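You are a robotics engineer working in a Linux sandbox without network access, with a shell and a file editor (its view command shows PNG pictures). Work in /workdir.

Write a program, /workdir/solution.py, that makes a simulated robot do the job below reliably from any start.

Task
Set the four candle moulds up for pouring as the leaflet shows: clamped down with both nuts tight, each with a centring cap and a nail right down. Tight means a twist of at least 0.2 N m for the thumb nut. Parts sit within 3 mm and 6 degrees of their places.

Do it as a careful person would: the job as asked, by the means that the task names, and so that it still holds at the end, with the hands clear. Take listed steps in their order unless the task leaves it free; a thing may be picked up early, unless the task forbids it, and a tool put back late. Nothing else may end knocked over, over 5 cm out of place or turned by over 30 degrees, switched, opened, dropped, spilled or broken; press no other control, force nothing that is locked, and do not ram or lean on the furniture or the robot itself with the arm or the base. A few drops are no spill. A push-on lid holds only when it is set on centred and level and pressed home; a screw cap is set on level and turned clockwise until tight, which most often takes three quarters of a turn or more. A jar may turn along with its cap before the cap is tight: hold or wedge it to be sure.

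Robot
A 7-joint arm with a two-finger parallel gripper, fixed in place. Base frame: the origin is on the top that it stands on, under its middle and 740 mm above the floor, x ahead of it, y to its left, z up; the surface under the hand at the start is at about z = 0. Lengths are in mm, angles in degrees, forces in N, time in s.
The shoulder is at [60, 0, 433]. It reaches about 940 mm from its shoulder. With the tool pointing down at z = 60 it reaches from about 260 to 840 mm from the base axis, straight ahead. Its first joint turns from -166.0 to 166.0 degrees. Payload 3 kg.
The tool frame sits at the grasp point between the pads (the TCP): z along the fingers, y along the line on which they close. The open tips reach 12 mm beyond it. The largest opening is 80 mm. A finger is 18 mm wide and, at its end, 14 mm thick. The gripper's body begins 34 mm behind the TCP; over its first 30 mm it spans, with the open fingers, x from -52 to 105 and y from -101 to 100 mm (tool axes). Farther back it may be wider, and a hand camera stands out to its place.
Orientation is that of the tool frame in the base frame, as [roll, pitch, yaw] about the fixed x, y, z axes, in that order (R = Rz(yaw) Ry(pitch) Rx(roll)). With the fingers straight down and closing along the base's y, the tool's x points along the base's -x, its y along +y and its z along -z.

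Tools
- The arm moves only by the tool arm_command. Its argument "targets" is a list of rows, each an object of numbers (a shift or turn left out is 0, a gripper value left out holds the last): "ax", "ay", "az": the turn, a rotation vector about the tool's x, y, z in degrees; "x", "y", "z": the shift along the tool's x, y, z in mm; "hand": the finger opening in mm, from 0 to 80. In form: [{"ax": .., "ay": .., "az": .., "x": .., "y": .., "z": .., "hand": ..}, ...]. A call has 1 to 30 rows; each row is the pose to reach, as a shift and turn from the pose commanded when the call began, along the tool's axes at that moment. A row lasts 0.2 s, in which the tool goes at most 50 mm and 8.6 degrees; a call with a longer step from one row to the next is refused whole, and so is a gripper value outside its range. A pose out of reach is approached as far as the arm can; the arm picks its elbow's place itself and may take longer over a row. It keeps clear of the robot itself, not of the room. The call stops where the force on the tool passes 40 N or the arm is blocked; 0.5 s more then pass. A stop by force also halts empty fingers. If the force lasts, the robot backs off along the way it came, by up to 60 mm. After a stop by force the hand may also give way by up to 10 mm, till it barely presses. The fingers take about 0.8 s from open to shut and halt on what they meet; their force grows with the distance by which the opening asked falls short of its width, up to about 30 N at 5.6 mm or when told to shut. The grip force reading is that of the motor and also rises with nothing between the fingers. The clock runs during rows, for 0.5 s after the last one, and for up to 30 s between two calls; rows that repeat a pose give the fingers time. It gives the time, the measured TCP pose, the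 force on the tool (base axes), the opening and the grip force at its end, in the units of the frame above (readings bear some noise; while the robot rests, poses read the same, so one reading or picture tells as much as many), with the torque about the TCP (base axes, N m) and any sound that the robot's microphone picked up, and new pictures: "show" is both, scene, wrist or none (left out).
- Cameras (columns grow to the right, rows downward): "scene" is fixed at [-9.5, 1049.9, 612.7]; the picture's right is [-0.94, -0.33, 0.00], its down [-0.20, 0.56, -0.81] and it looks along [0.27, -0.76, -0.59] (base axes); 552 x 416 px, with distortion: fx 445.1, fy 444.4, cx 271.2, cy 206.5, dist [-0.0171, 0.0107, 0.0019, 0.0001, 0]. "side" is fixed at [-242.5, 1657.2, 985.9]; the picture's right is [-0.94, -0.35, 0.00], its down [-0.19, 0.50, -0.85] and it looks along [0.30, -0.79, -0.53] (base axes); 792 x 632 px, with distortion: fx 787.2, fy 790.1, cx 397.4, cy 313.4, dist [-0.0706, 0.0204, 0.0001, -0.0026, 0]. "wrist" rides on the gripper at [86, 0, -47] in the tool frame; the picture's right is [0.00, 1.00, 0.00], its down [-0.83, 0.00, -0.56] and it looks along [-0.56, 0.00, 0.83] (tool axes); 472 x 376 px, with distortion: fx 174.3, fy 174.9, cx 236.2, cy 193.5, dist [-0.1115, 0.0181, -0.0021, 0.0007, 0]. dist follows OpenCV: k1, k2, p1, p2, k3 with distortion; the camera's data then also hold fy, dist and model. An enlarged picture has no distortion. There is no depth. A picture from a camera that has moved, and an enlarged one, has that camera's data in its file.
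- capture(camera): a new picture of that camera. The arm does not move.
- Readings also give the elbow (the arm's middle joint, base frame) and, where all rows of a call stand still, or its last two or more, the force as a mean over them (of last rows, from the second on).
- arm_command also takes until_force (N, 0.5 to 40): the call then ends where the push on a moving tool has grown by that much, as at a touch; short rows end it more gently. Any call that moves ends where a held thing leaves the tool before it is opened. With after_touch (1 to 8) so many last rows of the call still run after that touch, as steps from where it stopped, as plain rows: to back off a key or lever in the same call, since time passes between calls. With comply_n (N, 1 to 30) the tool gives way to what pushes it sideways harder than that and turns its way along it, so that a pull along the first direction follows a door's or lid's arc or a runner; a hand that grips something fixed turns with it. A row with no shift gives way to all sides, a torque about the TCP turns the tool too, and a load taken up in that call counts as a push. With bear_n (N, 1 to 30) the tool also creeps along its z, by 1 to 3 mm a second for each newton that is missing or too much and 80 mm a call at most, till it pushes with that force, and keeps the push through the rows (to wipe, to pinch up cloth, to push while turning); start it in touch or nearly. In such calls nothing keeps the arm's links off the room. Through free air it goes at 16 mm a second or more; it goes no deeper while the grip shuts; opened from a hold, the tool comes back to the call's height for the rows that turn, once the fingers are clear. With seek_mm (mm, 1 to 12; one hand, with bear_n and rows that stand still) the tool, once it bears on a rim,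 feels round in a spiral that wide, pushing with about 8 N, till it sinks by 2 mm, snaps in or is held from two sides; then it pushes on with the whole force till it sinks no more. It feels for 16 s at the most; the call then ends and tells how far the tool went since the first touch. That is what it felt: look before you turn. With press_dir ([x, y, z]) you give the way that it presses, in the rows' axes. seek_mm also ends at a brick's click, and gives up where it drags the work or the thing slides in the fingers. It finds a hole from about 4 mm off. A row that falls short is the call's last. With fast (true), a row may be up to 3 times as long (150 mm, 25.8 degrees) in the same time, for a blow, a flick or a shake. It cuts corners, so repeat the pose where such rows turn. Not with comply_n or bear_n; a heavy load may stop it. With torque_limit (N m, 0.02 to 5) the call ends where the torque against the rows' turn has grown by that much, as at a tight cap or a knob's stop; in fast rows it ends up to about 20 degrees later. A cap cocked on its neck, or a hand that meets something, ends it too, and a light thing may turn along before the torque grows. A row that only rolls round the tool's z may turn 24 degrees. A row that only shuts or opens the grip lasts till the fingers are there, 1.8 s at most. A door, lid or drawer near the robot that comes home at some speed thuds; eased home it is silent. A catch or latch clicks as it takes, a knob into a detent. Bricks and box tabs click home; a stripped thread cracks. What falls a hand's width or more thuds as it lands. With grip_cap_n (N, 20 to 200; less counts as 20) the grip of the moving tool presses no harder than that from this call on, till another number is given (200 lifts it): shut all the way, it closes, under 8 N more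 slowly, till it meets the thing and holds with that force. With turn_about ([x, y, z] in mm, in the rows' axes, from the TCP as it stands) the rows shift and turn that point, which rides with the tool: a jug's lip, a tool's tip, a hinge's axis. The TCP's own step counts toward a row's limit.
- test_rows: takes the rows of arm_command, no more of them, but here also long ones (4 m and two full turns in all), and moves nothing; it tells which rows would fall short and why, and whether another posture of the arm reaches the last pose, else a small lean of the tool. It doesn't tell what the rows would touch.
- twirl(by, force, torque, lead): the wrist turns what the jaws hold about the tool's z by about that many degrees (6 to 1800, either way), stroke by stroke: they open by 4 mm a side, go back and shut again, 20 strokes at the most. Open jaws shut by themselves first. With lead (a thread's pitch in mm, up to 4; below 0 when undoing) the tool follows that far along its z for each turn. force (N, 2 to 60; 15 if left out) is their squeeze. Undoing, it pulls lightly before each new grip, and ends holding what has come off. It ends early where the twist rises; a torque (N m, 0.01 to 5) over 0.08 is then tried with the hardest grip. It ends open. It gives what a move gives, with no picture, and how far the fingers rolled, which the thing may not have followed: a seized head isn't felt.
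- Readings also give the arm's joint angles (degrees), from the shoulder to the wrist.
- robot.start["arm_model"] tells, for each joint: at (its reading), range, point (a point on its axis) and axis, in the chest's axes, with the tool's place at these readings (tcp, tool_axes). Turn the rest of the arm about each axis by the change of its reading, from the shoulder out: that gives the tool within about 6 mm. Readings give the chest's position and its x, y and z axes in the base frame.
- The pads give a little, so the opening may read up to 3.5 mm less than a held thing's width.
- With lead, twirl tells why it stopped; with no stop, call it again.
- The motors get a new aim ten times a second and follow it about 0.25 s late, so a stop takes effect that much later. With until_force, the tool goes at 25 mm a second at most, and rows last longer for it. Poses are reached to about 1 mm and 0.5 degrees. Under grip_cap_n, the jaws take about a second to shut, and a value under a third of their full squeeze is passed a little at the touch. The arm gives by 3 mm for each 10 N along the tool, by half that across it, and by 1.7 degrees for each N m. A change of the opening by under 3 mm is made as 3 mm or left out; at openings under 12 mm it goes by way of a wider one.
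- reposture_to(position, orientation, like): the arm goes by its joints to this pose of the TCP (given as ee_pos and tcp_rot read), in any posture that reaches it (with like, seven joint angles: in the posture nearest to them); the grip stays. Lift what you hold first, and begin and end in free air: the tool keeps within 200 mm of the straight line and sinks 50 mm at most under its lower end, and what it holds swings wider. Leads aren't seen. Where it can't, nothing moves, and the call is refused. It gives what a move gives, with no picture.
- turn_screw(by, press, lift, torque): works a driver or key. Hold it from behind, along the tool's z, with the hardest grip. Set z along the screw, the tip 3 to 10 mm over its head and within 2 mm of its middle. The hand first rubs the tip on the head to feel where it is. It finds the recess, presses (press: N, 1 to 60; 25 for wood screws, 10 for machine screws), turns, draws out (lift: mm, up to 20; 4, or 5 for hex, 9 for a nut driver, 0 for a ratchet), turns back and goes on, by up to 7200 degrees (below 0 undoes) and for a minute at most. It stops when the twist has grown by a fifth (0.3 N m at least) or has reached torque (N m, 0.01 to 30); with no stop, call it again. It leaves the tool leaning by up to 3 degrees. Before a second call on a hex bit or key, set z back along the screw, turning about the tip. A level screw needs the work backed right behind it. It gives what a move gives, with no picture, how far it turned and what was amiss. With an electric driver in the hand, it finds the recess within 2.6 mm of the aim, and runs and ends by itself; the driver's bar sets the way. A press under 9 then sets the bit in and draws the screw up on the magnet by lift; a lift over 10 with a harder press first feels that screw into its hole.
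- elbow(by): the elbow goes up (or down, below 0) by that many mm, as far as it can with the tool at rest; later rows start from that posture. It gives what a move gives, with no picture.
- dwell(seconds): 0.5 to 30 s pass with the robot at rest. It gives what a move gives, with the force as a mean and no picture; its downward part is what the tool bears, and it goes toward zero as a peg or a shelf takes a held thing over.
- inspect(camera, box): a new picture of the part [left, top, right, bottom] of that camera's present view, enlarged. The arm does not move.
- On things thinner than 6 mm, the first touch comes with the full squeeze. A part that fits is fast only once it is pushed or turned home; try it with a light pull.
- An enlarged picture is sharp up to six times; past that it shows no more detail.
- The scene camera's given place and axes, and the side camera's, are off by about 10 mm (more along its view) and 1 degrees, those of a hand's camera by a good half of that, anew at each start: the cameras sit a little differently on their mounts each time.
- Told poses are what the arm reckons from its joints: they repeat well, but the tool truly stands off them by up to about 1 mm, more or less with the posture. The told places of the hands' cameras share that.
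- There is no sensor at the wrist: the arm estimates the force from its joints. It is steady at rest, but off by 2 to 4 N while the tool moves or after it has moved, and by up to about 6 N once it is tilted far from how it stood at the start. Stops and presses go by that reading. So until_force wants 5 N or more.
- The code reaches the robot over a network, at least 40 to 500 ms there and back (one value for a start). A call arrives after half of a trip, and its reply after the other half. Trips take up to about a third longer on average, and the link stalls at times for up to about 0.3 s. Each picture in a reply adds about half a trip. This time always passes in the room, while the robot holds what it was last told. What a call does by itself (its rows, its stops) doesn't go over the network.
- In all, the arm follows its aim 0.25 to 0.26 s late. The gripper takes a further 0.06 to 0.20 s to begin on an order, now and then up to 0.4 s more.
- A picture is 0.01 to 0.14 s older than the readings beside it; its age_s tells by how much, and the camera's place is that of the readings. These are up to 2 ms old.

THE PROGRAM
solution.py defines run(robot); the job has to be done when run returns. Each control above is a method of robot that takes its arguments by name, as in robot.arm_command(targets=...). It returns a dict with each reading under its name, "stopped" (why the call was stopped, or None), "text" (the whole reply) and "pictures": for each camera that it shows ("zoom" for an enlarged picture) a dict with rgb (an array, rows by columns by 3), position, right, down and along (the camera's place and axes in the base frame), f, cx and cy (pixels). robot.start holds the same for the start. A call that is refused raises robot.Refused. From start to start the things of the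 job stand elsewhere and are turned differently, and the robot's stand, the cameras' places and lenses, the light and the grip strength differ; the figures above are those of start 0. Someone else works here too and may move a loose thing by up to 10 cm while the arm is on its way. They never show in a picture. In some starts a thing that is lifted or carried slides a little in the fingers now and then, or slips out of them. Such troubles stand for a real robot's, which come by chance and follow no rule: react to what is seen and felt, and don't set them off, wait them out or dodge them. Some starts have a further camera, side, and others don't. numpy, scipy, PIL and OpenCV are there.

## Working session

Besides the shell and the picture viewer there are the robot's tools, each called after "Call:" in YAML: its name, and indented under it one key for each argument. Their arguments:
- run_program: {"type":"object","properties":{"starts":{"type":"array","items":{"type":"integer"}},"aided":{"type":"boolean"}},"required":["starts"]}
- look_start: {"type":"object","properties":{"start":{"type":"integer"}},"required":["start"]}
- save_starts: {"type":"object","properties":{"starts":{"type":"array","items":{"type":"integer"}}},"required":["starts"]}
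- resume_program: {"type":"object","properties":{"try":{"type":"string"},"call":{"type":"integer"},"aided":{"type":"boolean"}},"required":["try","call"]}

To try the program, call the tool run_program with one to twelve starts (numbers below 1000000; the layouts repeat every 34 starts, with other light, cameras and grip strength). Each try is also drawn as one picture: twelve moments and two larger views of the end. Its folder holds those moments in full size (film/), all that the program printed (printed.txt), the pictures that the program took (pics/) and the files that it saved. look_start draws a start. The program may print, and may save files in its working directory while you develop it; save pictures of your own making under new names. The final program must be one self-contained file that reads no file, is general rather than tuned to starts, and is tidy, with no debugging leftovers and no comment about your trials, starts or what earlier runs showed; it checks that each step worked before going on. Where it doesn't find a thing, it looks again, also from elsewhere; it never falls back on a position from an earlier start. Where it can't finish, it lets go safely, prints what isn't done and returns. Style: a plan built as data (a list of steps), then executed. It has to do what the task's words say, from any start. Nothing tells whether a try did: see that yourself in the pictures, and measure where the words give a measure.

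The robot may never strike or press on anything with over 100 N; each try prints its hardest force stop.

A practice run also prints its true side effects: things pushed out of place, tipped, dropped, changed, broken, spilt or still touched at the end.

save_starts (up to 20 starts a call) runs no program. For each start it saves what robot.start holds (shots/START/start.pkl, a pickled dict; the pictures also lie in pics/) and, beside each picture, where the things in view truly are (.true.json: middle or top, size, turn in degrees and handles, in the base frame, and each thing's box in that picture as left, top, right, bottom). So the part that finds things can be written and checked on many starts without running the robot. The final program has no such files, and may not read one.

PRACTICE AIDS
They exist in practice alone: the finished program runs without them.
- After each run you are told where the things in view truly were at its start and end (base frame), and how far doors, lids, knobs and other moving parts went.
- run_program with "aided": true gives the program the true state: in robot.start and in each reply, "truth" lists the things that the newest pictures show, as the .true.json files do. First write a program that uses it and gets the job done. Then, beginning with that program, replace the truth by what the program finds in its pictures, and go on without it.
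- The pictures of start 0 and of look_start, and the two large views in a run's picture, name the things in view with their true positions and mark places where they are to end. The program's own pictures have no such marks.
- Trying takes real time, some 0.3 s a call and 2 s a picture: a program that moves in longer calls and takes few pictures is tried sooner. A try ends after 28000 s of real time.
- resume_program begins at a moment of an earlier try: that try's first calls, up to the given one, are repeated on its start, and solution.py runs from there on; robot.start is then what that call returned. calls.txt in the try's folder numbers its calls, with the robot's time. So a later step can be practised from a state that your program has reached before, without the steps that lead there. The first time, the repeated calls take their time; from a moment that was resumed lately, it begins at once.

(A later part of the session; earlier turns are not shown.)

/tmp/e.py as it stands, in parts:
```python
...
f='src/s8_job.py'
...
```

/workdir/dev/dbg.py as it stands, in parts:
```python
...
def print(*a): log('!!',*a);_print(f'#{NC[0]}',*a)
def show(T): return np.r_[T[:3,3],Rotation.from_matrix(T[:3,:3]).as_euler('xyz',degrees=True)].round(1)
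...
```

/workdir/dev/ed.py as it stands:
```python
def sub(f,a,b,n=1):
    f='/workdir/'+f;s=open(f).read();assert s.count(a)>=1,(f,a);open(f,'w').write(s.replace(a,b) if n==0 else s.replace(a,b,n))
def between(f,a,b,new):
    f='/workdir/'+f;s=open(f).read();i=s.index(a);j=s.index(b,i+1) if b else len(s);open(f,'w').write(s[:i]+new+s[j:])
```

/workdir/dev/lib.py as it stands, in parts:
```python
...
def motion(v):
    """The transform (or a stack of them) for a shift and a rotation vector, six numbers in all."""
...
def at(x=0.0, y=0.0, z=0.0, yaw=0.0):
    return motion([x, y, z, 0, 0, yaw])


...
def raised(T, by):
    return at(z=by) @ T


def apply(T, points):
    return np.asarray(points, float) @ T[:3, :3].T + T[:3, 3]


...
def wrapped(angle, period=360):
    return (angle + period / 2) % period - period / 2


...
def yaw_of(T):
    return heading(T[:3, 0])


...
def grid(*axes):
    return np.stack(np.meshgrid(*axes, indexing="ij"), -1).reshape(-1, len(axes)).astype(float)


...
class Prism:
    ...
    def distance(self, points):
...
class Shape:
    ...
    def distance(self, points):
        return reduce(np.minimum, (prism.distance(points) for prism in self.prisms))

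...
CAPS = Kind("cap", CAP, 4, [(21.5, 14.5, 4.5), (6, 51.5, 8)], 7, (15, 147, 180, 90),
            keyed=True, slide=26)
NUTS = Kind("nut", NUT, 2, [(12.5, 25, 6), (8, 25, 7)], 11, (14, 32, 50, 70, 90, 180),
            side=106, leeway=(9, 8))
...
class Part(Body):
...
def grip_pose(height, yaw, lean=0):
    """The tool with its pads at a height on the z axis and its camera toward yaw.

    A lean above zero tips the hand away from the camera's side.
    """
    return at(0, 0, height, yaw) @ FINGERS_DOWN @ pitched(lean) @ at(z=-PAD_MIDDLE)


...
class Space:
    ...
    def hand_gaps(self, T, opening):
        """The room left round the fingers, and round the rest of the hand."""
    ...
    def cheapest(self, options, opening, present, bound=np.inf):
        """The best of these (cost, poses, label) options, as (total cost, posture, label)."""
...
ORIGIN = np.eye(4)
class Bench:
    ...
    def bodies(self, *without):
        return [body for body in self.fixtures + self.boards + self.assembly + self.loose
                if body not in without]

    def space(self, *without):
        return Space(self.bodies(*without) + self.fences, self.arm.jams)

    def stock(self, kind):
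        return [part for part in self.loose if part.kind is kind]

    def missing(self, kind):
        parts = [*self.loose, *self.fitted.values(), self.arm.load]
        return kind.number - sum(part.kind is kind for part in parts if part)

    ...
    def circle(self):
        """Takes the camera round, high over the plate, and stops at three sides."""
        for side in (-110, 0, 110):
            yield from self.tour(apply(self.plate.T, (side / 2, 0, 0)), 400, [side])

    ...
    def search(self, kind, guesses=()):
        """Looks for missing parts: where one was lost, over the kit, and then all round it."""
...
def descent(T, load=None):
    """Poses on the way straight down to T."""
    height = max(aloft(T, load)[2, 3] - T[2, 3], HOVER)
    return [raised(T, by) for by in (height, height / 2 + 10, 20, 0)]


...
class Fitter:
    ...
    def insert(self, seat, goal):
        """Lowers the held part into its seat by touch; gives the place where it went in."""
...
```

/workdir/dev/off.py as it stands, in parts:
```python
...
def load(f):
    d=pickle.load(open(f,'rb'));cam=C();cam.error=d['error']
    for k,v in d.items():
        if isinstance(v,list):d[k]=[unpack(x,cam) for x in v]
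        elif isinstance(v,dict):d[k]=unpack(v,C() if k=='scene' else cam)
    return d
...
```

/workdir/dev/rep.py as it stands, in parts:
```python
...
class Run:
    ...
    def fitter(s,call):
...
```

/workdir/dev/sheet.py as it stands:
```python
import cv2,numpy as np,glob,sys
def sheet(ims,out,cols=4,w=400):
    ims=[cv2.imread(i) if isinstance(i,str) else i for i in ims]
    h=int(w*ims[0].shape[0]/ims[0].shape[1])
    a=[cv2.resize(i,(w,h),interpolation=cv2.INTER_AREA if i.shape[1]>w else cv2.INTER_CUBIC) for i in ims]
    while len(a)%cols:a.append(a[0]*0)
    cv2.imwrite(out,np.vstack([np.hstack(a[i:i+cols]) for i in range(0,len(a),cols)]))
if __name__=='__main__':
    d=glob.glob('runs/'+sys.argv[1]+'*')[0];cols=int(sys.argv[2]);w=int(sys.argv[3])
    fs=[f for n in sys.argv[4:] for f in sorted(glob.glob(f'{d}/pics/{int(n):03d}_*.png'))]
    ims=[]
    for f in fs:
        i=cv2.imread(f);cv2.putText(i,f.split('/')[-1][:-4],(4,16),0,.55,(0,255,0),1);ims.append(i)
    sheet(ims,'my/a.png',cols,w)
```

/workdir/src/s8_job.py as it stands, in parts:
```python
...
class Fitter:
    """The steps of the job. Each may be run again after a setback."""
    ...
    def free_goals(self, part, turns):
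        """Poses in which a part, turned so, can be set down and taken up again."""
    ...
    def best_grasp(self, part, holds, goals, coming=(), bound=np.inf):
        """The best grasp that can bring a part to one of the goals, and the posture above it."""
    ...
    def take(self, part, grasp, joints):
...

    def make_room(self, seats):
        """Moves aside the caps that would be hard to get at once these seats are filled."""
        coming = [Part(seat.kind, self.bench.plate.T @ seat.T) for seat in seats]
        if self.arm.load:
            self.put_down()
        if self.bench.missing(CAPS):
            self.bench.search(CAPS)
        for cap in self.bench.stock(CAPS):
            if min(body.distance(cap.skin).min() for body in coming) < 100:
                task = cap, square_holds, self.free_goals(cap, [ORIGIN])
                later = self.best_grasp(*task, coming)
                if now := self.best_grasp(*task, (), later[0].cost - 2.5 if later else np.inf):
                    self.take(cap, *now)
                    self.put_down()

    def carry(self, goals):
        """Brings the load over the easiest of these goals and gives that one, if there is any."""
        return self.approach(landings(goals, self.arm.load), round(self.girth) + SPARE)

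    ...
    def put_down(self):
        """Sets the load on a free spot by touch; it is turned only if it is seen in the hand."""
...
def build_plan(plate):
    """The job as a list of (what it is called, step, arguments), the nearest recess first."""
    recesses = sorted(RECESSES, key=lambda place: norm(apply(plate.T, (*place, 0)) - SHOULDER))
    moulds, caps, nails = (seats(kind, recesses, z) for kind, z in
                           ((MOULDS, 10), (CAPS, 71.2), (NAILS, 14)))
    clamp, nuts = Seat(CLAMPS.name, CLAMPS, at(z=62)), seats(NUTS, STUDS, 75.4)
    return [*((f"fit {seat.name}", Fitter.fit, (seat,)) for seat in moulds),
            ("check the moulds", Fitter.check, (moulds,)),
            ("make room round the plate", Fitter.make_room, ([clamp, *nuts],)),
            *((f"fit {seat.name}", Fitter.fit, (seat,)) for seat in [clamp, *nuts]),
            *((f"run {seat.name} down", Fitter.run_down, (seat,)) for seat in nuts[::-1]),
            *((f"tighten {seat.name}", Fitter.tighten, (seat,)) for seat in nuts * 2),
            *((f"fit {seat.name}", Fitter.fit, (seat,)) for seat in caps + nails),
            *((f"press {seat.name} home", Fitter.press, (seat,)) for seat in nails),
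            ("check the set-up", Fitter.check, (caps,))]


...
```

```bash
cd /workdir && export OMP_NUM_THREADS=1 OPENBLAS_NUM_THREADS=1 && cat > dev/e1.py <<'E'
from rep import *
def topview(bodies,extra=(),name='b',c=None,S=1.6):
    im=np.full((900,1100,3),255,np.uint8)
    c=c if c is not None else bodies[-1].middle
    P=np.vstack([b.skin for b in bodies]);P=P[np.argsort(P[:,2])]
    for p in P:
        u=(int(550+(p[0]-c[0])*S),int(450-(p[1]-c[1])*S));col=cv2.applyColorMap(np.uint8([[np.clip(p[2]*2.2,0,255)]]),cv2.COLORMAP_JET)[0,0]
        cv2.circle(im,u,2,tuple(int(x) for x in col),-1)
    for p in extra:cv2.circle(im,(int(550+(p[0]-c[0])*S),int(450-(p[1]-c[1])*S)),1,(0,0,0),-1)
    cv2.imwrite(f'/workdir/my/{name}.png',im)
if __name__=='__main__':
    R=Run('025_start152');f=R.fitter(183);b=f.bench
    for p in b.loose:print(p.kind.name,show(p.T))
    print(show(b.plate.T),[show(x.T) for x in b.boards])
    topview(b.bodies()+b.fences,c=b.stock(NUTS)[0].middle)
E
cd dev && python3 e1.py; sed -n 1,12p ../runs/025_start152/printed.txt | cut -c1-200
```

```text
cap [312.39 -74.47   8.33   0.19  -0.02  88.53]
cap [219.46  10.17   8.52   0.2   -0.04  88.53]
cap [217.36 -71.84   8.52  -0.01  -0.14  88.66]
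nail [273.73 498.62   9.14   0.59  -0.16 -89.88]
nail [274.17 543.56   9.01   0.92  -0.24 -89.88]
nail [273.89 588.71   9.06   0.78  -0.16 -89.88]
nail [273.44 453.65   9.12   0.38  -0.18 -89.88]
nut [235.97 424.32   9.06  -0.66   0.65  -0.  ]
cap [345.88  -3.85   8.69   0.34  -0.12  60.54]
[253.04 263.77   0.     0.     0.    84.65] [array([319.19, 520.71,   0.  ,   0.  ,   0.  , -89.88]), array([319.78,   8.19,   0.  ,   0.  ,   0.  ,  88.41])]
#183 fit nut 2: no nut was found that the hand can take
#183 fit nut 2: no nut was found that the hand can take
#183 fit nut 2: no nut was found that the hand can take
#183 fit nut 2: no nut was found that the hand can take
#183 fit nut 2: no nut was found that the hand can take
#183 fit nut 2: no nut was found that the hand can take
#183 fit nut 2: no nut was found that the hand can take
#183 fit nut 2: no nut was found that the hand can take
#183 fit nut 2: no nut was found that the hand can take
#183 fit nut 2: no nut was found that the hand can take
#183 fit nut 2: no nut was found that the hand can take
#183 fit nut 2: no nut was found that the hand can take
```

View /workdir/my/b.png

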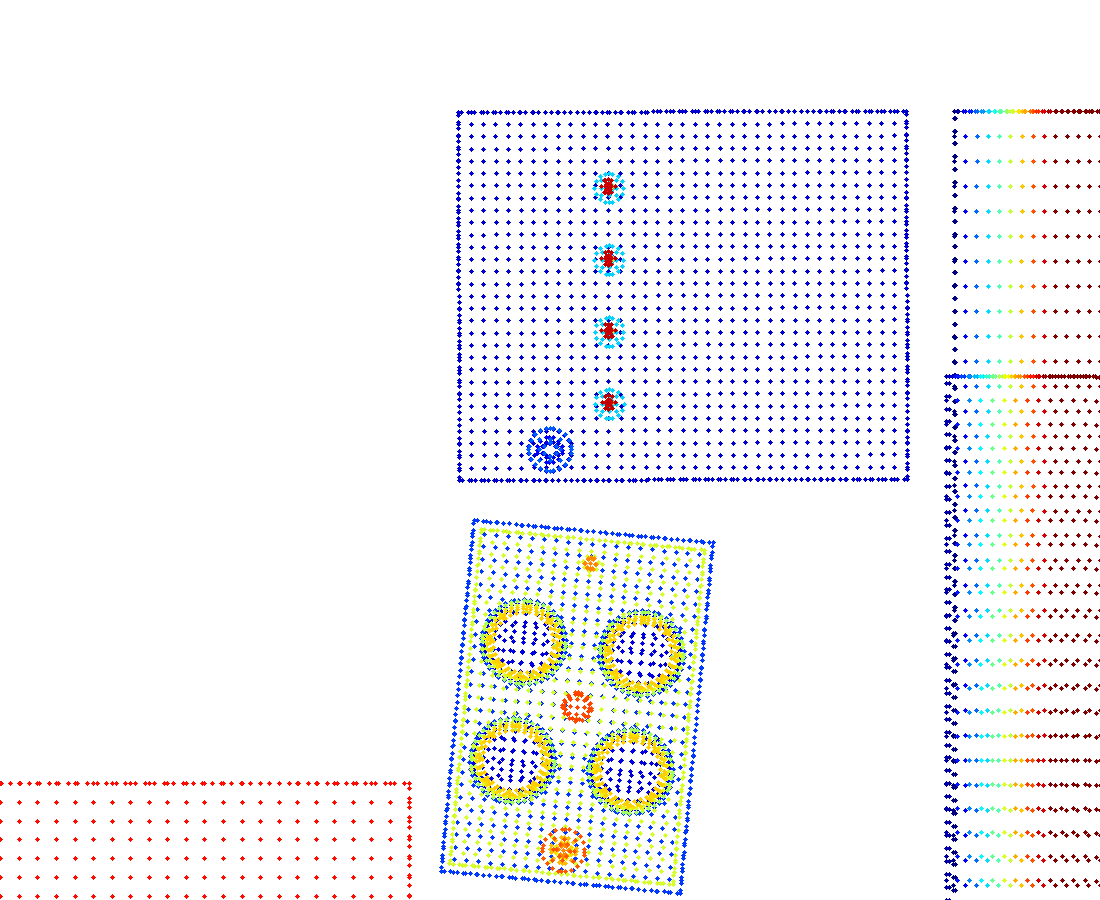

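View /workdir/runs/025_start152/film.png

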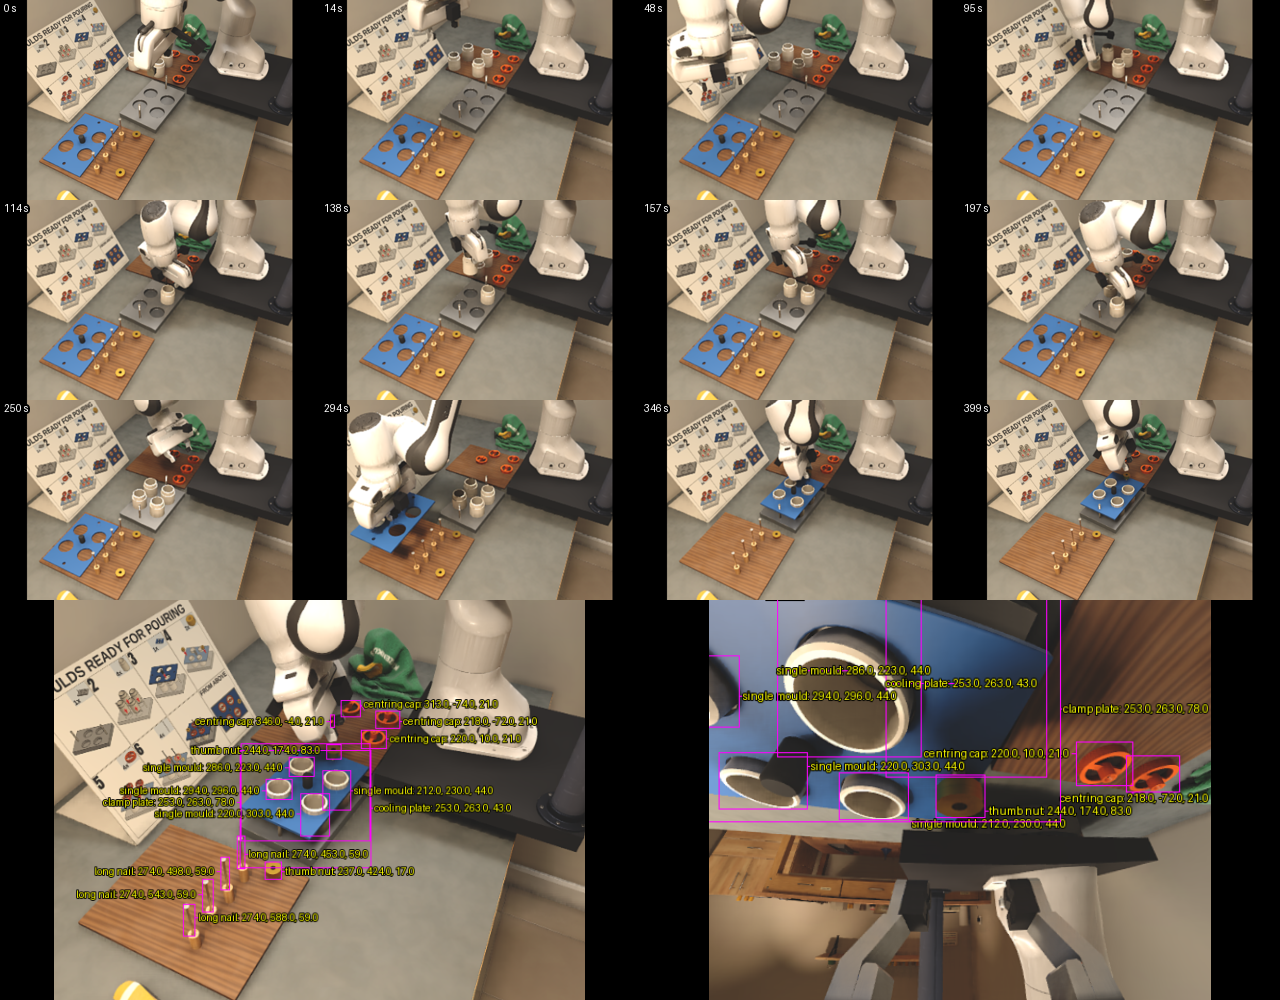

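```bash
cd /workdir && export OMP_NUM_THREADS=1 OPENBLAS_NUM_THREADS=1 && python3 - <<'E'
import json,sys
sys.path.insert(0,'dev')
from off import *
for k in range(34):
    t=json.load(open(f'shots/{k}/pics/000_scene.true.json'))['things']
    N=[x for x in t if x['name']=='long nail'];c=np.mean([n['centre'] for n in N],0);rack=at(c[0],c[1],0,N[0]['yaw'])@at(y=46)
    P=[x for x in t if x['name']=='cooling plate'][0]
    print(k,[(apply(inv(rack),x['centre']).round().astype(int).tolist(),round(x['tilt'])) for x in t if x['name']=='thumb nut'],apply(inv(rack),P['centre']).round()[:2],round(wrapped(P['yaw']-yaw_of(rack),180)))
E
grep -n "cand nut" runs/025_start152/log.txt runs/024_start152/log.txt; grep "grasp.*nut" runs/024_start152/log.txt
```

```text
0 [([-66, -119, 17], 0), ([45, -108, 17], 0)] [252. -63.] -8
1 [([-66, -125, 17], 0), ([86, -118, 17], 0)] [259. -72.] 3
2 [([-35, -108, 17], 0), ([78, -149, 11], 48)] [259. -76.] -8
3 [([-74, -109, 17], 0), ([72, -87, 17], 0)] [261. -40.] 78
4 [([-35, -108, 17], 0), ([45, -109, 17], 0)] [257. -87.] 5
5 [([-67, -100, 17], 0), ([82, -113, 17], 0)] [267. -86.] -1
6 [([-84, -154, 13], 90), ([62, -150, 10], 14)] [275. -81.] -1
7 [([-73, -95, 17], 0), ([94, -135, 17], 0)] [259. -92.] 3
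8 [([-76, -114, 17], 0), ([95, -155, 13], 90)] [266. -77.] 2
9 [([-64, -102, 17], 0), ([46, -108, 17], 0)] [268. -52.] 2
10 [([-48, -139, 17], 0), ([45, -108, 17], 0)] [248. -68.] 2
11 [([-78, -150, 10], 14), ([94, -111, 17], 0)] [262. -58.] 0
12 [([-50, -85, 17], 0), ([86, -104, 17], 0)] [264. -69.] 5
13 [([-63, -124, 17], 0), ([66, -150, 10], 13)] [276. -56.] -3
14 [([-56, -91, 17], 0), ([50, -139, 17], 0)] [256. -75.] -7
15 [([-46, -156, 13], 90), ([58, -94, 17], 0)] [255. -73.] 10
16 [([-47, -109, 17], 0), ([96, -83, 17], 0)] [257. -67.] -6
17 [([-70, -130, 17], 0), ([46, -108, 17], 0)] [252. -70.] -8
18 [([-70, -148, 12], 54), ([50, -125, 17], 0)] [256. -81.] 8
19 [([-43, -91, 17], 0), ([47, -97, 17], 0)] [260. -60.] 0
20 [([-78, -132, 17], 0), ([85, -160, 13], 90)] [250. -40.] 5
21 [([-59, -155, 13], 90), ([62, -126, 17], 0)] [271. -71.] 0
22 [([-66, -98, 17], 0), ([85, -125, 17], 0)] [258. -72.] -12
23 [([-31, -81, 17], 0), ([88, -114, 17], 0)] [263. -75.] -2
24 [([-72, -155, 13], 90), ([45, -108, 17], 0)] [258. -64.] -10
25 [([-82, -88, 17], 0), ([50, -129, 17], 0)] [268. -78.] 9
26 [([-56, -116, 17], 0), ([51, -84, 17], 0)] [270. -84.] 2
27 [([-39, -150, 11], 48), ([95, -82, 17], 0)] [256. -58.] 8
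28 [([-76, -111, 17], 0), ([78, -97, 17], 0)] [250. -64.] 2
29 [([-60, -152, 10], 13), ([47, -108, 17], 0)] [266. -69.] -2
30 [([-45, -121, 17], 0), ([72, -91, 17], 0)] [278. -64.] -7
31 [([-46, -94, 17], 0), ([86, -114, 17], 0)] [264. -43.] 8
32 [([-35, -108, 17], 0), ([52, -84, 17], 0)] [246. -77.] -3
33 [([-53, -124, 17], 0), ([66, -154, 8], 0)] [253. -34.] -90
runs/025_start152/log.txt:38:   cand nut #41 16 1 17s 0.83 [210 568  17] 1; 0.85 [236 424  17] 0; 0.48 [209 709   7] 3; 0.25 [308   8  20] 1; 0.27 [320  12  16] 0;
```

```bash
cd /workdir && export OMP_NUM_THREADS=1 OPENBLAS_NUM_THREADS=1 && timeout 500 python3 dev/mock.py 16
```

```text
16 mo15 mo8 mo15 mo15 ca55?(8) ca45?(5) nuX nuX nuX FAIL fit nut 2: no nut was found that the hand can take |  29 1564 77s
```

```bash
cd /workdir/dev && export OMP_NUM_THREADS=1 OPENBLAS_NUM_THREADS=1 && cat > e2.py <<'E'
from e1 import *
R=Run('025_start152');f=R.fitter(183);b=f.bench;nut=b.stock(NUTS)[0];sp=b.space(nut)
out=[]
for cant in (0,-12,12):
  o=[]
  for yaw,lean in grid(range(0,360,5),range(-40,66,5)):
    T=nut.T@grip_pose(12.5,yaw,lean)@at(z=3)@motion([0,0,0,cant,0,0])@at(z=-3)
    g=np.array(sp.hand_gaps(T,38))
    if g[0]>-1 and g[1]>0:
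        G=np.array([sp.hand_gaps(x,38) for x in [raised(T,z) for z in range(0,120,10)]]).min(0)
        o.append((min(G[0]+3.5,G[1]),yaw,lean,g.round(1),G.round(1),sp.cheapest([(0,descent(T),None)],38,f.arm.joints)[0]))
  o.sort(key=lambda x:-x[0]);print(cant,len(o))
  for x in o[:8]:print('  ',x)
E
timeout 550 python3 e2.py
```

```text
0 3
   (np.float64(2.721119481625511), np.float64(330.0), np.float64(50.0), array([0.2, 2.7]), array([0.2, 2.7]), inf)
   (np.float64(0.8816427419077186), np.float64(330.0), np.float64(45.0), array([0.3, 0.9]), array([0.3, 0.9]), inf)
   (np.float64(-0.7100957561731605), np.float64(325.0), np.float64(50.0), array([0.5, 1.3]), array([ 0.5, -0.7]), inf)
-12 0
12 2
   (np.float64(0.14029213949065422), np.float64(325.0), np.float64(50.0), array([-0.9,  5.1]), array([-0.9,  0.1]), inf)
   (np.float64(-2.6629337181328303), np.float64(330.0), np.float64(55.0), array([-0.6,  2.3]), array([-0.6, -2.7]), inf)
```

```bash
cd /workdir && export OMP_NUM_THREADS=1 OPENBLAS_NUM_THREADS=1 && cp -r src my/src_ctx10 && python3 - <<'E'
import sys;sys.path.insert(0,'dev')
from ed import *
between('src/s8_job.py','    def make_room(self, seats):','    def carry(self, goals):','''    def make_room(self, kind, seats):
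        """Moves aside the parts that would be hard to get at once these seats are filled."""
        coming = [Part(seat.kind, self.bench.plate.T @ seat.T) for seat in seats]
        if self.arm.load:
            self.put_down()
        if self.bench.missing(kind):
            self.bench.search(kind)
        for part in self.bench.stock(kind):
            if min(body.distance(part.skin).min() for body in coming) < 100:
                task = part, square_holds, self.free_goals(part, [ORIGIN])
                later = self.best_grasp(*task, coming)
                if now := self.best_grasp(*task, (), later[0].cost - 2.5 if later else np.inf):
                    self.take(part, *now)
                    self.put_down()

''')
sub('src/s8_job.py','''            ("make room round the plate", Fitter.make_room, ([clamp, *nuts],)),
''','''            ("clear nuts from the plate's side", Fitter.make_room, (NUTS, [clamp, *nuts])),
            ("clear caps from the plate's side", Fitter.make_room, (CAPS, [clamp, *nuts])),
''')
E
cat dev/ed.py; grep -n "def make_room" -A22 src/s8_job.py; python3 dev/build.py dev/dbg.py; (timeout 500 python3 dev/mock.py 16 & timeout 500 python3 dev/mock.py 27; wait)
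```

```text
def sub(f,a,b,n=1):
    f='/workdir/'+f;s=open(f).read();assert s.count(a)>=1,(f,a);open(f,'w').write(s.replace(a,b) if n==0 else s.replace(a,b,n))
def between(f,a,b,new):
    f='/workdir/'+f;s=open(f).read();i=s.index(a);j=s.index(b,i+1) if b else len(s);open(f,'w').write(s[:i]+new+s[j:])
142:    def make_room(self, kind, seats):
143-        """Moves aside the parts that would be hard to get at once these seats are filled."""
144-        coming = [Part(seat.kind, self.bench.plate.T @ seat.T) for seat in seats]
145-        if self.arm.load:
146-            self.put_down()
147-        if self.bench.missing(kind):
148-            self.bench.search(kind)
149-        for part in self.bench.stock(kind):
150-            if min(body.distance(part.skin).min() for body in coming) < 100:
151-                task = part, square_holds, self.free_goals(part, [ORIGIN])
152-                later = self.best_grasp(*task, coming)
153-                if now := self.best_grasp(*task, (), later[0].cost - 2.5 if later else np.inf):
154-                    self.take(part, *now)
155-                    self.put_down()
156-
157-    def carry(self, goals):
158-        """Brings the load over the easiest of these goals and gives that one, if there is any."""
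159-        return self.approach(landings(goals, self.arm.load), round(self.girth) + SPARE)
160-
161-    def sight_load(self, view=None):
162-        """Measures how the part sits in the fingers; tells whether it is seen there."""
163-        arm, part = self.arm, self.arm.load.moved(self.arm.T)
164-        view = view or arm.look(around([part], 25))
27 mo15 mo8 mo15 mo15 nuX? nu8? ca55?(7) caX? nu3 ca25 ca55(7) ca45(4) ca55(5) na15 |  63 2878 230s
16 mo15 mo8 mo15 mo15 nuX? nu8? ca55?(8) ca45?(5) nu15 ca25 ca15 ca45(5) ca55(5) na15 | <n nut 2:132><n nut 2:132>< 1 home:145> 69 3490 270s
```

```bash
cd /workdir && grep -v "^#" runs/025_start162/log.txt | awk '/== fit cap 3/{p=1} /== fit nail 1/{p=0} p' | grep -v "sight_assembly\|sightings" | sed -E 's/  +/ /g' | cut -c1-150 | head -120
```

```text
== fit cap 3 #384 ['304168', '114576'] cpu 273
 grasp squar cap [213. -80. 21.] tilt 0 2 9s ('lean 45', [0.6, -2.0, 27.1, -180.0, -45.0, 105.0], 14.5, 0.0, '4.9')
 sight #388 0.80 [-0.3 0.4 -0. -0.1 0. -0.9] [212.8 -79.4 9. -0. -0. 47. ]
 sight_load #392 0.74 [ 0.4 -0.1 -3.2 -0.1 1.9 0.2] [211.9 -79.2 125.2 1.9 0.3 47.3]
 sight_load #395 0.82 [ 0.3 -0.7 0.3 -0. 0.2 -0.3] [408.1 133.9 128.3 0.1 0.1 44.9]
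 sight_load #397 0.82 [-0.4 0.6 -0.1 -0. 0. 0.1] [408.5 135.4 95.1 0. 0.1 45. ]
 let_go #402 0.87 [ 0.3 0.2 -0.6 0.1 0.1 0.8] [409.1 135. 70.6 0.1 -0. 45.9]
== fit cap 4 #402 ['304168', '114576'] cpu 284
 grasp squar cap [ 158. -140. 21.] tilt 0 2 5s ('lean 44', [0.6, -2.1, 27.1, 180.0, -45.0, 105.0], 14.5, 0.0, '4.7')
 sight #405 0.75 [-0.5 0.1 -0.1 0.1 0.2 -0.7] [ 157.1 -139.8 8.9 0.1 -0. 47. ]
 sight_load #409 0.18 [ 2.8 -0.5 -5.9 -0.1 -1.2 0. ] [ 159.4 -142. 122.2 -1. -0.1 47.1]
 sight_load #409 0.60 [ -3.2 -0.2 -2.3 0.5 -35. -0.9] [ 166.5 -145.3 130.2 -33.7 -9.3 49. ]
 sight_load #410 0.58 [-0.1 -0.1 -0.1 0.1 -0.1 0.1] [ 166.5 -145.3 130.1 -33.8 -9.3 49.1]
 sight_load #410 0.60 [-0.1 0.1 -0.1 0.1 -0. 1.9] [ 166.5 -145.3 130.1 -33.9 -8.3 50.6]
 let_go #418 0.08 [-1.4 -3.4 -6. 1.1 0.2 0.7] [ 536.9 446.9 23.2 -91.1 -14.6 -149. ]
!! fit cap 4: the cap isn't seen where it was let go
 cand cap #430 8 1 11s 0.36 [561 425 12] 3;
 cand cap #430 8 5 32s 0.81 [561 423 14] 146; 0.60 [620 312 33] 89; 0.55 [630 337 34] 94; 0.29 [714 481 26] 93;
 cand cap #436 3 5 9s 0.77 [561 423 14] 146;
 grasp squar cap [561. 423. 14.] tilt 146 2 2s None
 grasp squar cap [561. 423. 14.] tilt 146 48 2s None
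 grasp squar cap [561. 423. 14.] tilt 146 1032 3s ('lean 11', [-2.1, 0.5, 3.9, 0.0, -45.0, 167.1], 51.5, 0.0, '3.7')
 sight #439 0.73 [ 0.3 -0.1 -0.1 -0.2 -0.7 -1. ] [563. 429.2 23.6 170.8 32.4 54.5]
 sight_load #443 0.71 [-0. -0. 0.2 0.1 -0.3 0.4] [563. 428.9 151. 170.5 32.2 54. ]
 sight_load #444 0.71 [-0.3 -0.1 -0.2 0. 0.1 0.2] [563.2 429.2 150.9 170.3 32.3 53.7]
 let_go #451 0.13 [ 2.7 1.4 -5.6 -1.2 -2.1 -0.4] [ 556.7 436. 23.8 99.2 74.8 -111.5]
!! fit cap 4: the cap isn't seen where it was let go
 cand cap #463 8 1 11s 0.50 [517 457 16] 1; 0.20 [642 241 51] 0; 0.20 [674 294 85] 2;
 cand cap #463 8 5 32s 0.79 [517 457 11] 179; 0.42 [573 273 37] 88; 0.37 [604 293 37] 87; 0.42 [563 252 37] 88; 0.33 [599 315 36] 89;
 cand cap #469 3 5 9s 0.80 [517 457 12] 179;
 grasp squar cap [517. 457. 12.] tilt 179 2 2s None
 grasp squar cap [517. 457. 12.] tilt 179 48 2s None
 grasp squar cap [517. 457. 12.] tilt 179 1032 3s None
 grasp rough cap [517. 457. 12.] tilt 179 48 1s ('lean 0', [-0.0, -0.0, 8.5, -0.1, 0.0, 16.1], np.float64(51.971269552496096), 0.0, '5.6')
 sight #472 0.82 [ 0.1 0.2 -0.2 -0.4 -0.2 -0.2] [517. 456.9 23.1 179.9 -0.3 -29. ]
 sight_load #476 0.66 [-0.3 -0.4 -0.1 0.2 -0.1 -0.5] [516.8 457.3 150.9 179.9 -0.1 -28.5]
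 sight_load #477 0.68 [-0.1 -0. 0.2 0. -0.1 -0.2] [516.7 457.4 150.8 180. -0.1 -28.3]
 let_go #483 0.71 [-0.1 0.2 -3.2 0.1 0. -0.8] [ 544.1 440.7 22.8 -180. -0. -29. ]
 grasp squar cap [544. 441. 11.] tilt 179 2 2s None
 grasp squar cap [544. 441. 11.] tilt 179 48 2s None
 grasp squar cap [544. 441. 11.] tilt 179 1032 3s None
 grasp rough cap [544. 441. 11.] tilt 179 48 1s ('lean 0', [0.0, -0.0, 8.5, -0.0, -0.0, 46.0], np.float64(51.90686310544811), 0.0, '5.8')
 sight #487 0.84 [ 0.2 -0.1 -0. -0.1 -0. -0. ] [544.3 440.6 22.8 179.9 -0.1 -29. ]
 sight_load #491 0.68 [ 0.2 -0.3 -0.5 -0. 0.1 -0.7] [543.9 440.4 151.7 179.9 -0.2 -28.4]
 sight_load #492 0.67 [-0.1 -0. 0.2 -0.1 0. -0.3] [543.9 440.6 151.5 179.8 -0.2 -28.1]
 let_go #498 0.75 [ 0.4 0.4 -3.2 0.3 0.1 -0.7] [ 544.5 440.8 22.9 -179.9 0. -28.8]
 grasp squar cap [545. 441. 11.] tilt 179 2 2s None
 grasp squar cap [545. 441. 11.] tilt 179 48 2s None
 grasp squar cap [545. 441. 11.] tilt 179 1032 3s None
 grasp rough cap [545. 441. 11.] tilt 179 48 1s ('lean 0', [-0.0, -0.0, 8.5, -0.0, 0.1, 46.2], np.float64(51.932781885755276), 0.0, '5.7')
 sight #502 0.83 [-0.5 -0.5 -0.1 -0.4 -0. -0.3] [544.1 440.4 22.8 179.8 -0.2 -29.1]
 sight_load #506 0.66 [-0.4 -0.3 -0.5 0.1 -0.4 -0.5] [543.9 440.5 151.7 179.9 -0.1 -28.4]
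 sight_load #507 0.67 [-0.1 -0. 0.3 0. -0.1 -0.5] [543.8 440.5 151.4 180. -0.1 -28. ]
 let_go #513 0.75 [ 0.6 0.8 -3. 0.2 -0.1 -0.7] [ 544.8 441.2 23. -179.8 -0. -28.7]
 grasp squar cap [545. 441. 12.] tilt 179 2 2s None
 grasp squar cap [545. 441. 12.] tilt 179 48 2s None
 grasp squar cap [545. 441. 12.] tilt 179 1032 3s None
 grasp rough cap [545. 441. 12.] tilt 179 48 1s ('lean 0', [0.0, -0.0, 8.5, -0.2, 0.1, 46.3], np.float64(51.98782870659193), 0.0, '5.7')
 sight #517 0.82 [-0.1 -0.4 -0.1 -0.4 0.1 -0.3] [544.7 440.8 22.9 179.8 -0.1 -29. ]
 sight_load #521 0.68 [-0.4 -0.3 0.4 0. -0.3 -0.6] [544.6 441.1 150.8 179.9 -0.1 -28.2]
 sight_load #522 0.65 [ 0.1 0. 0. 0. 0. -0.2] [544.6 441. 150.7 179.9 -0.2 -28. ]
 let_go #528 0.73 [ 0.1 -0.1 -3.2 0.2 0. -0.4] [ 544.2 440.4 22.8 -179.9 -0.1 -28.5]
 grasp squar cap [544. 440. 11.] tilt 179 2 2s None
 grasp squar cap [544. 440. 11.] tilt 179 48 2s None
 grasp squar cap [544. 440. 11.] tilt 179 1032 3s None
 grasp rough cap [544. 440. 11.] tilt 179 48 2s ('lean 0', [0.0, -0.0, 8.5, -0.1, -0.0, 46.5], np.float64(51.96672262474135), 0.0, '5.8')
 sight #532 0.83 [-0.2 -0.1 -0.1 -0.2 0.1 -0.5] [544. 440.3 22.8 179.8 -0.1 -28.9]
 sight_load #536 0.66 [-0. -0.3 -0.9 0.2 -0.1 -0.7] [543.5 440.2 151.6 180. -0.3 -28.3]
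 sight_load #537 0.66 [-0. -0. 0.1 -0.1 0. -0.1] [543.5 440.3 151.5 179.9 -0.2 -28.1]
 let_go #543 0.74 [-0.1 0.4 -3.2 0.4 0.1 -0.3] [ 544. 440.8 22.9 -179.8 0. -28.4]
!! fit cap 4: the cap won't sit in its place
 grasp squar cap [544. 441. 11.] tilt 179 2 2s None
 grasp squar cap [544. 441. 11.] tilt 179 48 2s None
 grasp squar cap [544. 441. 11.] tilt 179 1032 3s None
 grasp rough cap [544. 441. 11.] tilt 179 48 2s ('lean 0', [-0.0, -0.0, 8.5, -0.2, 0.1, 16.6], np.float64(51.98792794144833), 0.0, '5.8')
 sight #547 0.84 [ 0.1 -0.2 -0.1 -0.2 -0.1 -0.5] [ 544.1 440.6 22.8 -180. -0.1 -28.9]
 sight_load #551 0.66 [ 0.2 -0.5 -0.2 0.1 -0.1 -0.7] [ 544. 440.7 151.4 -180. -0.1 -28.4]
 sight_load #552 0.65 [ 0.1 0.1 0.2 0. 0. -0.2] [544.1 440.6 151.2 180. -0.1 -28.2]
 let_go #558 0.72 [ 0.3 -0.2 -2.9 -0.1 0.1 -0.4] [544.5 440.3 23.1 179.9 -0.1 -28.6]
 grasp squar cap [544. 440. 12.] tilt 179 2 2s None
 grasp squar cap [544. 440. 12.] tilt 179 48 2s None
 grasp squar cap [544. 440. 12.] tilt 179 1032 3s None
 grasp rough cap [544. 440. 12.] tilt 179 48 1s ('lean 0', [0.0, 0.0, 8.5, 0.1, -0.1, 16.4], np.float64(51.96853981715253), 0.0, '5.7')
 sight #562 0.83 [-0.1 0.1 -0.1 -0.1 -0.1 -0.1] [544.3 440.4 23. 179.8 -0.2 -28.7]
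 sight_load #566 0.65 [ 0.1 -0.3 -0.1 0.2 -0.1 -0.4] [544.7 440.6 151.2 180. -0.1 -28.2]
 sight_load #567 0.66 [ 0.1 -0.1 0.1 -0. 0. -0.3] [544.9 440.6 151.1 180. -0.1 -27.8]
 let_go #573 0.74 [ 0.2 0.1 -3. -0. 0.1 -0.9] [544.4 440.6 23. 179.9 -0.1 -28.7]
 grasp squar cap [544. 441. 12.] tilt 179 2 2s None
 grasp squar cap [544. 441. 12.] tilt 179 48 2s None
 grasp squar cap [544. 441. 12.] tilt 179 1032 3s None
 grasp rough cap [544. 441. 12.] tilt 179 48 1s ('lean 0', [0.0, 0.0, 8.5, 0.1, -0.1, 16.3], np.float64(51.97104994054985), 0.0, '5.7')
 sight #577 0.84 [-0.3 -0.1 -0.1 -0.1 -0.3 -0.1] [544.1 440.5 22.9 179.9 -0.4 -28.9]
 sight_load #581 0.66 [ 0.5 -0.6 -0.9 0.5 -0.3 -0.5] [ 543.6 440.3 151.4 -179.7 -0.3 -28.1]
 sight_load #582 0.65 [-0.2 -0. 0.3 0. -0.1 -0.2] [ 543.5 440.4 151.1 -179.6 -0.2 -27.9]
 let_go #588 0.74 [ 0.2 0. -3. -0.4 0.3 -0.8] [544.3 440.5 23.1 179.9 -0.1 -28.7]
 grasp squar cap [544. 440. 12.] tilt 179 2 2s None
 grasp squar cap [544. 440. 12.] tilt 179 48 2s None
 grasp squar cap [544. 440. 12.] tilt 179 1032 3s None
 grasp rough cap [544. 440. 12.] tilt 179 48 1s ('lean 0', [0.0, 0.0, 8.5, 0.1, -0.1, 16.3], np.float64(51.95974535918981), 0.0, '5.7')
 sight #592 0.83 [ 0. -0.1 -0.1 -0. -0.1 -0.1] [544.4 440.4 22.9 179.9 -0.2 -28.8]
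 sight_load #596 0.66 [-0.3 -0.2 0. -0.2 -0.1 -0.6] [544.4 440.6 151.2 180. -0.1 -28. ]
 sight_load #597 0.66 [-0.1 -0.1 0.2 -0.1 -0. -0.2] [544.4 440.8 151. 179.9 -0.1 -27.8]
 let_go #603 0.74 [-0.1 0. -3. 0.1 0. -0.8] [544. 440.5 23. 180. -0. -28.6]
 grasp squar cap [544. 440. 12.] tilt 179 2 2s None
 grasp squar cap [544. 440. 12.] tilt 179 48 2s None
 grasp squar cap [544. 440. 12.] tilt 179 1032 3s None
 grasp rough cap [544. 440. 12.] tilt 179 48 1s ('lean 0', [0.0, 0.0, 8.5, 0.0, -0.0, 16.4], np.float64(51.95035180183049), 0.0, '5.7')
 sight #607 0.84 [ 0.2 -0.2 -0.1 -0.1 -0.1 -0.1] [544.2 440.3 23. 180. -0.1 -28.7]
!! fit cap 4: the cap has left the fingers
 cand cap #622 8 1 10s 0.42 [544 440 19] 1;
 cand cap #622 8 5 28s 0.82 [544 441 12] 179; 0.49 [569 279 35] 91; 0.25 [647 306 35] 91; 0.25 [595 304 33] 89;
 cand cap #628 3 5 8s 0.82 [544 440 12] 179;
 grasp squar cap [544. 440. 12.] tilt 179 2 2s None
 grasp squar cap [544. 440. 12.] tilt 179 48 2s None
 grasp squar cap [544. 440. 12.] tilt 179 1032 3s None
 grasp rough cap [544. 440. 12.] tilt 179 48 2s ('lean 0', [0.0, -0.0, 8.5, -0.0, -0.1, 17.1], np.float64(51.915051838945374), 0.0, '5.7')
 sight #631 0.83 [-0.1 0.3 -0.1 -0.1 -0.1 -0. ] [544.1 440.6 22.9 180. -0.2 -27.9]
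 sight_load #635 0.66 [ 0.3 -0.3 -0.6 -0.1 -0.1 -0.5] [543.5 440.6 151.3 179.9 -0.1 -27.3]
 sight_load #636 0.63 [-0.1 -0.1 0.1 -0. 0. -0.3] [543.5 440.7 151.2 179.9 -0.2 -27. ]
 let_go #642 0.70 [-0.7 0.1 -3.1 0.2 0.1 -0.9] [543.4 440.6 22.9 180. -0. -27.9]
```

```bash
cd /workdir && grep -v "^#" runs/025_start162/log.txt | awk '/== fit cap 3/{p=1} /== fit nail 1/{p=0} p' | grep -v "sight_assembly\|sightings\| 2 2s None\| 48 2s None" | sed -E 's/  +/ /g' | cut -c1-140 | grep -n "" | tail -42; grep -c "^!!" runs/025_start162/log.txt; grep -n -B4 "left the fingers" runs/025_start162/log.txt | grep "arm_c" | cut -c1-230 | head -8
```

```text
204: grasp rough cap [544. 440. 12.] tilt 179 48 1s ('lean 0', [-0.0, -0.0, 8.5, -0.0, -0.0, -46.0], np.float64(51.92129120439972), 0.0, '5.7')
205: sight #919 0.84 [-0. -0. -0.1 -0. -0.3 0.1] [ 543.8 440.2 23.1 -179.8 -0.3 -30.9]
206: sight_load #923 0.65 [ 0.9 -0. -0.8 0.1 -0.2 0.6] [543.6 440.3 151.3 179.9 -0.1 -31.3]
207: sight_load #924 0.64 [0. 0. 0. 0. 0. 0.5] [543.6 440.3 151.2 180. -0.1 -31.9]
208: let_go #930 0.77 [-0.5 1. -2.7 -0. 0.1 0.7] [543.7 441.5 23.3 179.9 -0. -31.2]
209: grasp squar cap [544. 441. 12.] tilt 179 1032 3s None
210: grasp rough cap [544. 441. 12.] tilt 179 48 1s ('lean 0', [0.0, 0.0, 8.5, 0.1, 0.1, -46.2], np.float64(51.94728194609604), 0.0, '5.6')
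211: sight #934 0.84 [-0. -0.1 -0.1 0.2 -0.3 0.3] [ 543.6 441.3 23.2 -179.8 -0.2 -30.8]
212: sight_load #938 0.66 [-0.1 -0.1 0.1 -0. -0.1 0.6] [543.2 440.7 150.9 179.9 -0. -31.4]
213: sight_load #939 0.65 [ 0.2 -0.1 0.1 0. 0.2 0.5] [ 543.3 440.8 150.8 -179.9 -0.1 -31.9]
214: let_go #945 0.75 [ 0.5 -0.1 -3. -0.1 0.2 0.8] [544.7 440.4 23. 179.9 0. -31.1]
215: grasp squar cap [545. 440. 12.] tilt 179 1032 3s None
216: grasp rough cap [545. 440. 12.] tilt 179 48 1s ('lean 0', [-0.0, 0.0, 8.5, 0.1, 0.1, -46.1], np.float64(51.93118275049994), 0.0, '5.7')
217: sight #949 0.84 [ 0. 0. -0.1 0.1 -0.3 0.3] [ 544.7 440.3 22.9 -179.8 -0.2 -30.8]
218: sight_load #953 0.64 [ 0.4 -0.2 -0.2 -0.1 0.1 0.4] [ 544.3 440.1 151.2 -179.8 -0.4 -31.2]
219: sight_load #954 0.65 [-0.1 -0.1 0.3 -0. -0.1 0.3] [ 544.2 440.2 151. -179.9 -0.4 -31.5]
220: let_go #960 0.76 [-0.7 -0.2 -3. 0.1 0.4 0.3] [543.5 440.2 23.1 180. 0.1 -31.2]
221: grasp squar cap [543. 440. 12.] tilt 179 1032 3s None
222: grasp rough cap [543. 440. 12.] tilt 179 48 1s ('lean 0', [-0.0, 0.0, 8.5, -0.0, 0.1, -46.2], np.float64(51.923823428486), 0.0, '5.7')
223: sight #964 0.85 [ 0.2 0.1 -0.1 0. -0.3 0. ] [ 543.6 440.4 23. -179.9 -0.1 -31.2]
224: sight_load #968 0.64 [ 0.5 -0.3 -0.4 0. -0.2 0.4] [ 543.7 439.6 151.4 -180. 0. -31.8]
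225: sight_load #969 0.63 [ 0.3 -0.2 -0.2 -0. 0.2 0.4] [ 543.8 439.9 151.6 -179.9 -0.1 -32.2]
226: let_go #975 0.77 [-0.3 -0.1 -3.2 -0.1 0.2 0.8] [543.8 440.3 22.9 179.9 0.1 -31.4]
227: grasp squar cap [544. 440. 11.] tilt 179 1032 3s None
228: grasp rough cap [544. 440. 11.] tilt 179 48 1s ('lean 0', [-0.0, 0.0, 8.5, 0.0, 0.1, -46.4], np.float64(51.93313949970707), 0.0, '5.7')
229: sight #979 0.85 [ 0.1 0. -0. 0.1 -0.2 0.2] [ 543.9 440.3 22.8 -179.8 -0.1 -31.2]
230: sight_load #983 0.65 [ 0.6 -0.5 -0.5 -0. 0.1 0.5] [ 544. 440.2 151.8 -179.9 -0.1 -31.5]
231: sight_load #984 0.63 [-0.1 -0.1 0.3 -0. -0.1 0.6] [543.8 440.3 151.5 180. -0.1 -32.1]
232: let_go #990 0.76 [ 0.4 -1. -2.8 0.1 -0. 0.7] [ 544.6 439.4 23.2 -180. -0.1 -31.4]
233:!! fit cap 4: the cap won't sit in its place
234: grasp squar cap [545. 439. 12.] tilt 179 1032 3s None
235: grasp rough cap [545. 439. 12.] tilt 179 48 2s ('lean 0', [0.0, -0.0, 8.5, 0.1, -0.1, -76.4], np.float64(52.02002027448928), 0.0, '5.7')
236: sight #994 0.82 [-0. -0. -0.2 0.2 -0.2 0.3] [ 544.5 439.3 23.1 -179.7 -0.1 -31.1]
237:!! fit cap 4: the cap has left the fingers
238: cand cap #1008 8 1 10s 0.72 [590 451 11] 0;
239: cand cap #1014 3 5 8s 0.85 [590 451 12] 0;
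240: grasp squar cap [590. 451. 12.] tilt 0 2 2s ('lean 0', [-0.0, 0.0, 24.5, -180.0, 0.0, 165.0], 14.5, 0.0, '0.2')
241: sight #1017 0.86 [ 0.2 -0.1 -0.1 -0.1 -0.2 -0.4] [590. 450.9 -0.1 0.2 0.2 137.8]
242: sight_load #1021 0.70 [ 0.4 -0.8 0.2 -0.1 -1. 0.5] [589.5 451.6 128. -0.1 -0.5 138.4]
243: sight_load #1023 0.76 [ 0. 0.6 -0.4 0. 0.4 0.1] [459.6 82.8 127.6 0.3 0.3 45.1]
244: sight_load #1025 0.78 [-0.2 0.3 -0.2 0. 0.1 0.1] [460.9 82.8 96.3 0. 0.1 45.4]
245: let_go #1030 0.85 [ 0.3 0. -0.4 -0.1 0.2 -0.1] [461.3 82.6 70.8 0.1 0.2 45.1]
11
693-#608 arm_c {'until_force': 9, 'to': [0, 0, 125, 0, 0, 0]} t 1845.0 [545.0, 440.5, 14.8] F [2.3, -0.7, 0.9] w 65.0 0.1 [41, 60, 1, 93, -2, 28, -91]   
694-#609 arm_c {'to': [0, 0, 0, 0, 0, 0, 0]} t 1847.0 [545.0, 440.3, 14.7] F [2.1, -0.8, 1.0] w 52.1 20.4 [41, 60, 1, 93, -2, 28, -92]   
695-#610 arm_c {'to': [1, 0, -128, 0, 0, 0]} t 1848.8 [544.8, 440.2, 99.2] F [1.9, -2.4, -1.0] w 0.0 16.3 [42, 48, 1, 99, -1, 33, -92]  stopped in row 5: the held thing left the tool 
886-#767 arm_c {'until_force': 9, 'to': [1, 0, 125, 0, 0, 0]} t 2278.8 [545.1, 440.5, 15.7] F [2.0, -1.4, 0.2] w 64.8 0.0 [42, 59, 1, 93, -2, 28, -136]   
887-#768 arm_c {'to': [0, 0, 0, 0, 0, 0, 0]} t 2280.3 [545.0, 440.4, 15.4] F [2.4, -1.1, -0.2] w 52.1 21.5 [42, 59, 1, 93, -2, 28, -136]   
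888-#769 arm_c {'to': [1, 0, -128, 0, 0, 0]} t 2281.9 [545.0, 440.5, 95.0] F [1.6, -1.1, -0.5] w 0.0 16.2 [42, 48, 0, 100, -1, 32, -137]  stopped in row 5: the held thing left the tool 
945-#821 arm_c {'until_force': 9, 'to': [1, 0, 125, 0, 0, 0]} t 2445.6 [544.6, 439.9, 14.8] F [1.2, -0.7, -0.9] w 65.0 0.1 [39, 60, 3, 93, -6, 28, -134]   
946-#822 arm_c {'to': [0, 0, 0, 0, 0, 0, 0]} t 2447.4 [545.0, 439.5, 14.8] F [1.6, -0.1, -1.0] w 52.1 20.9 [39, 60, 3, 93, -6, 27, -134]   
```

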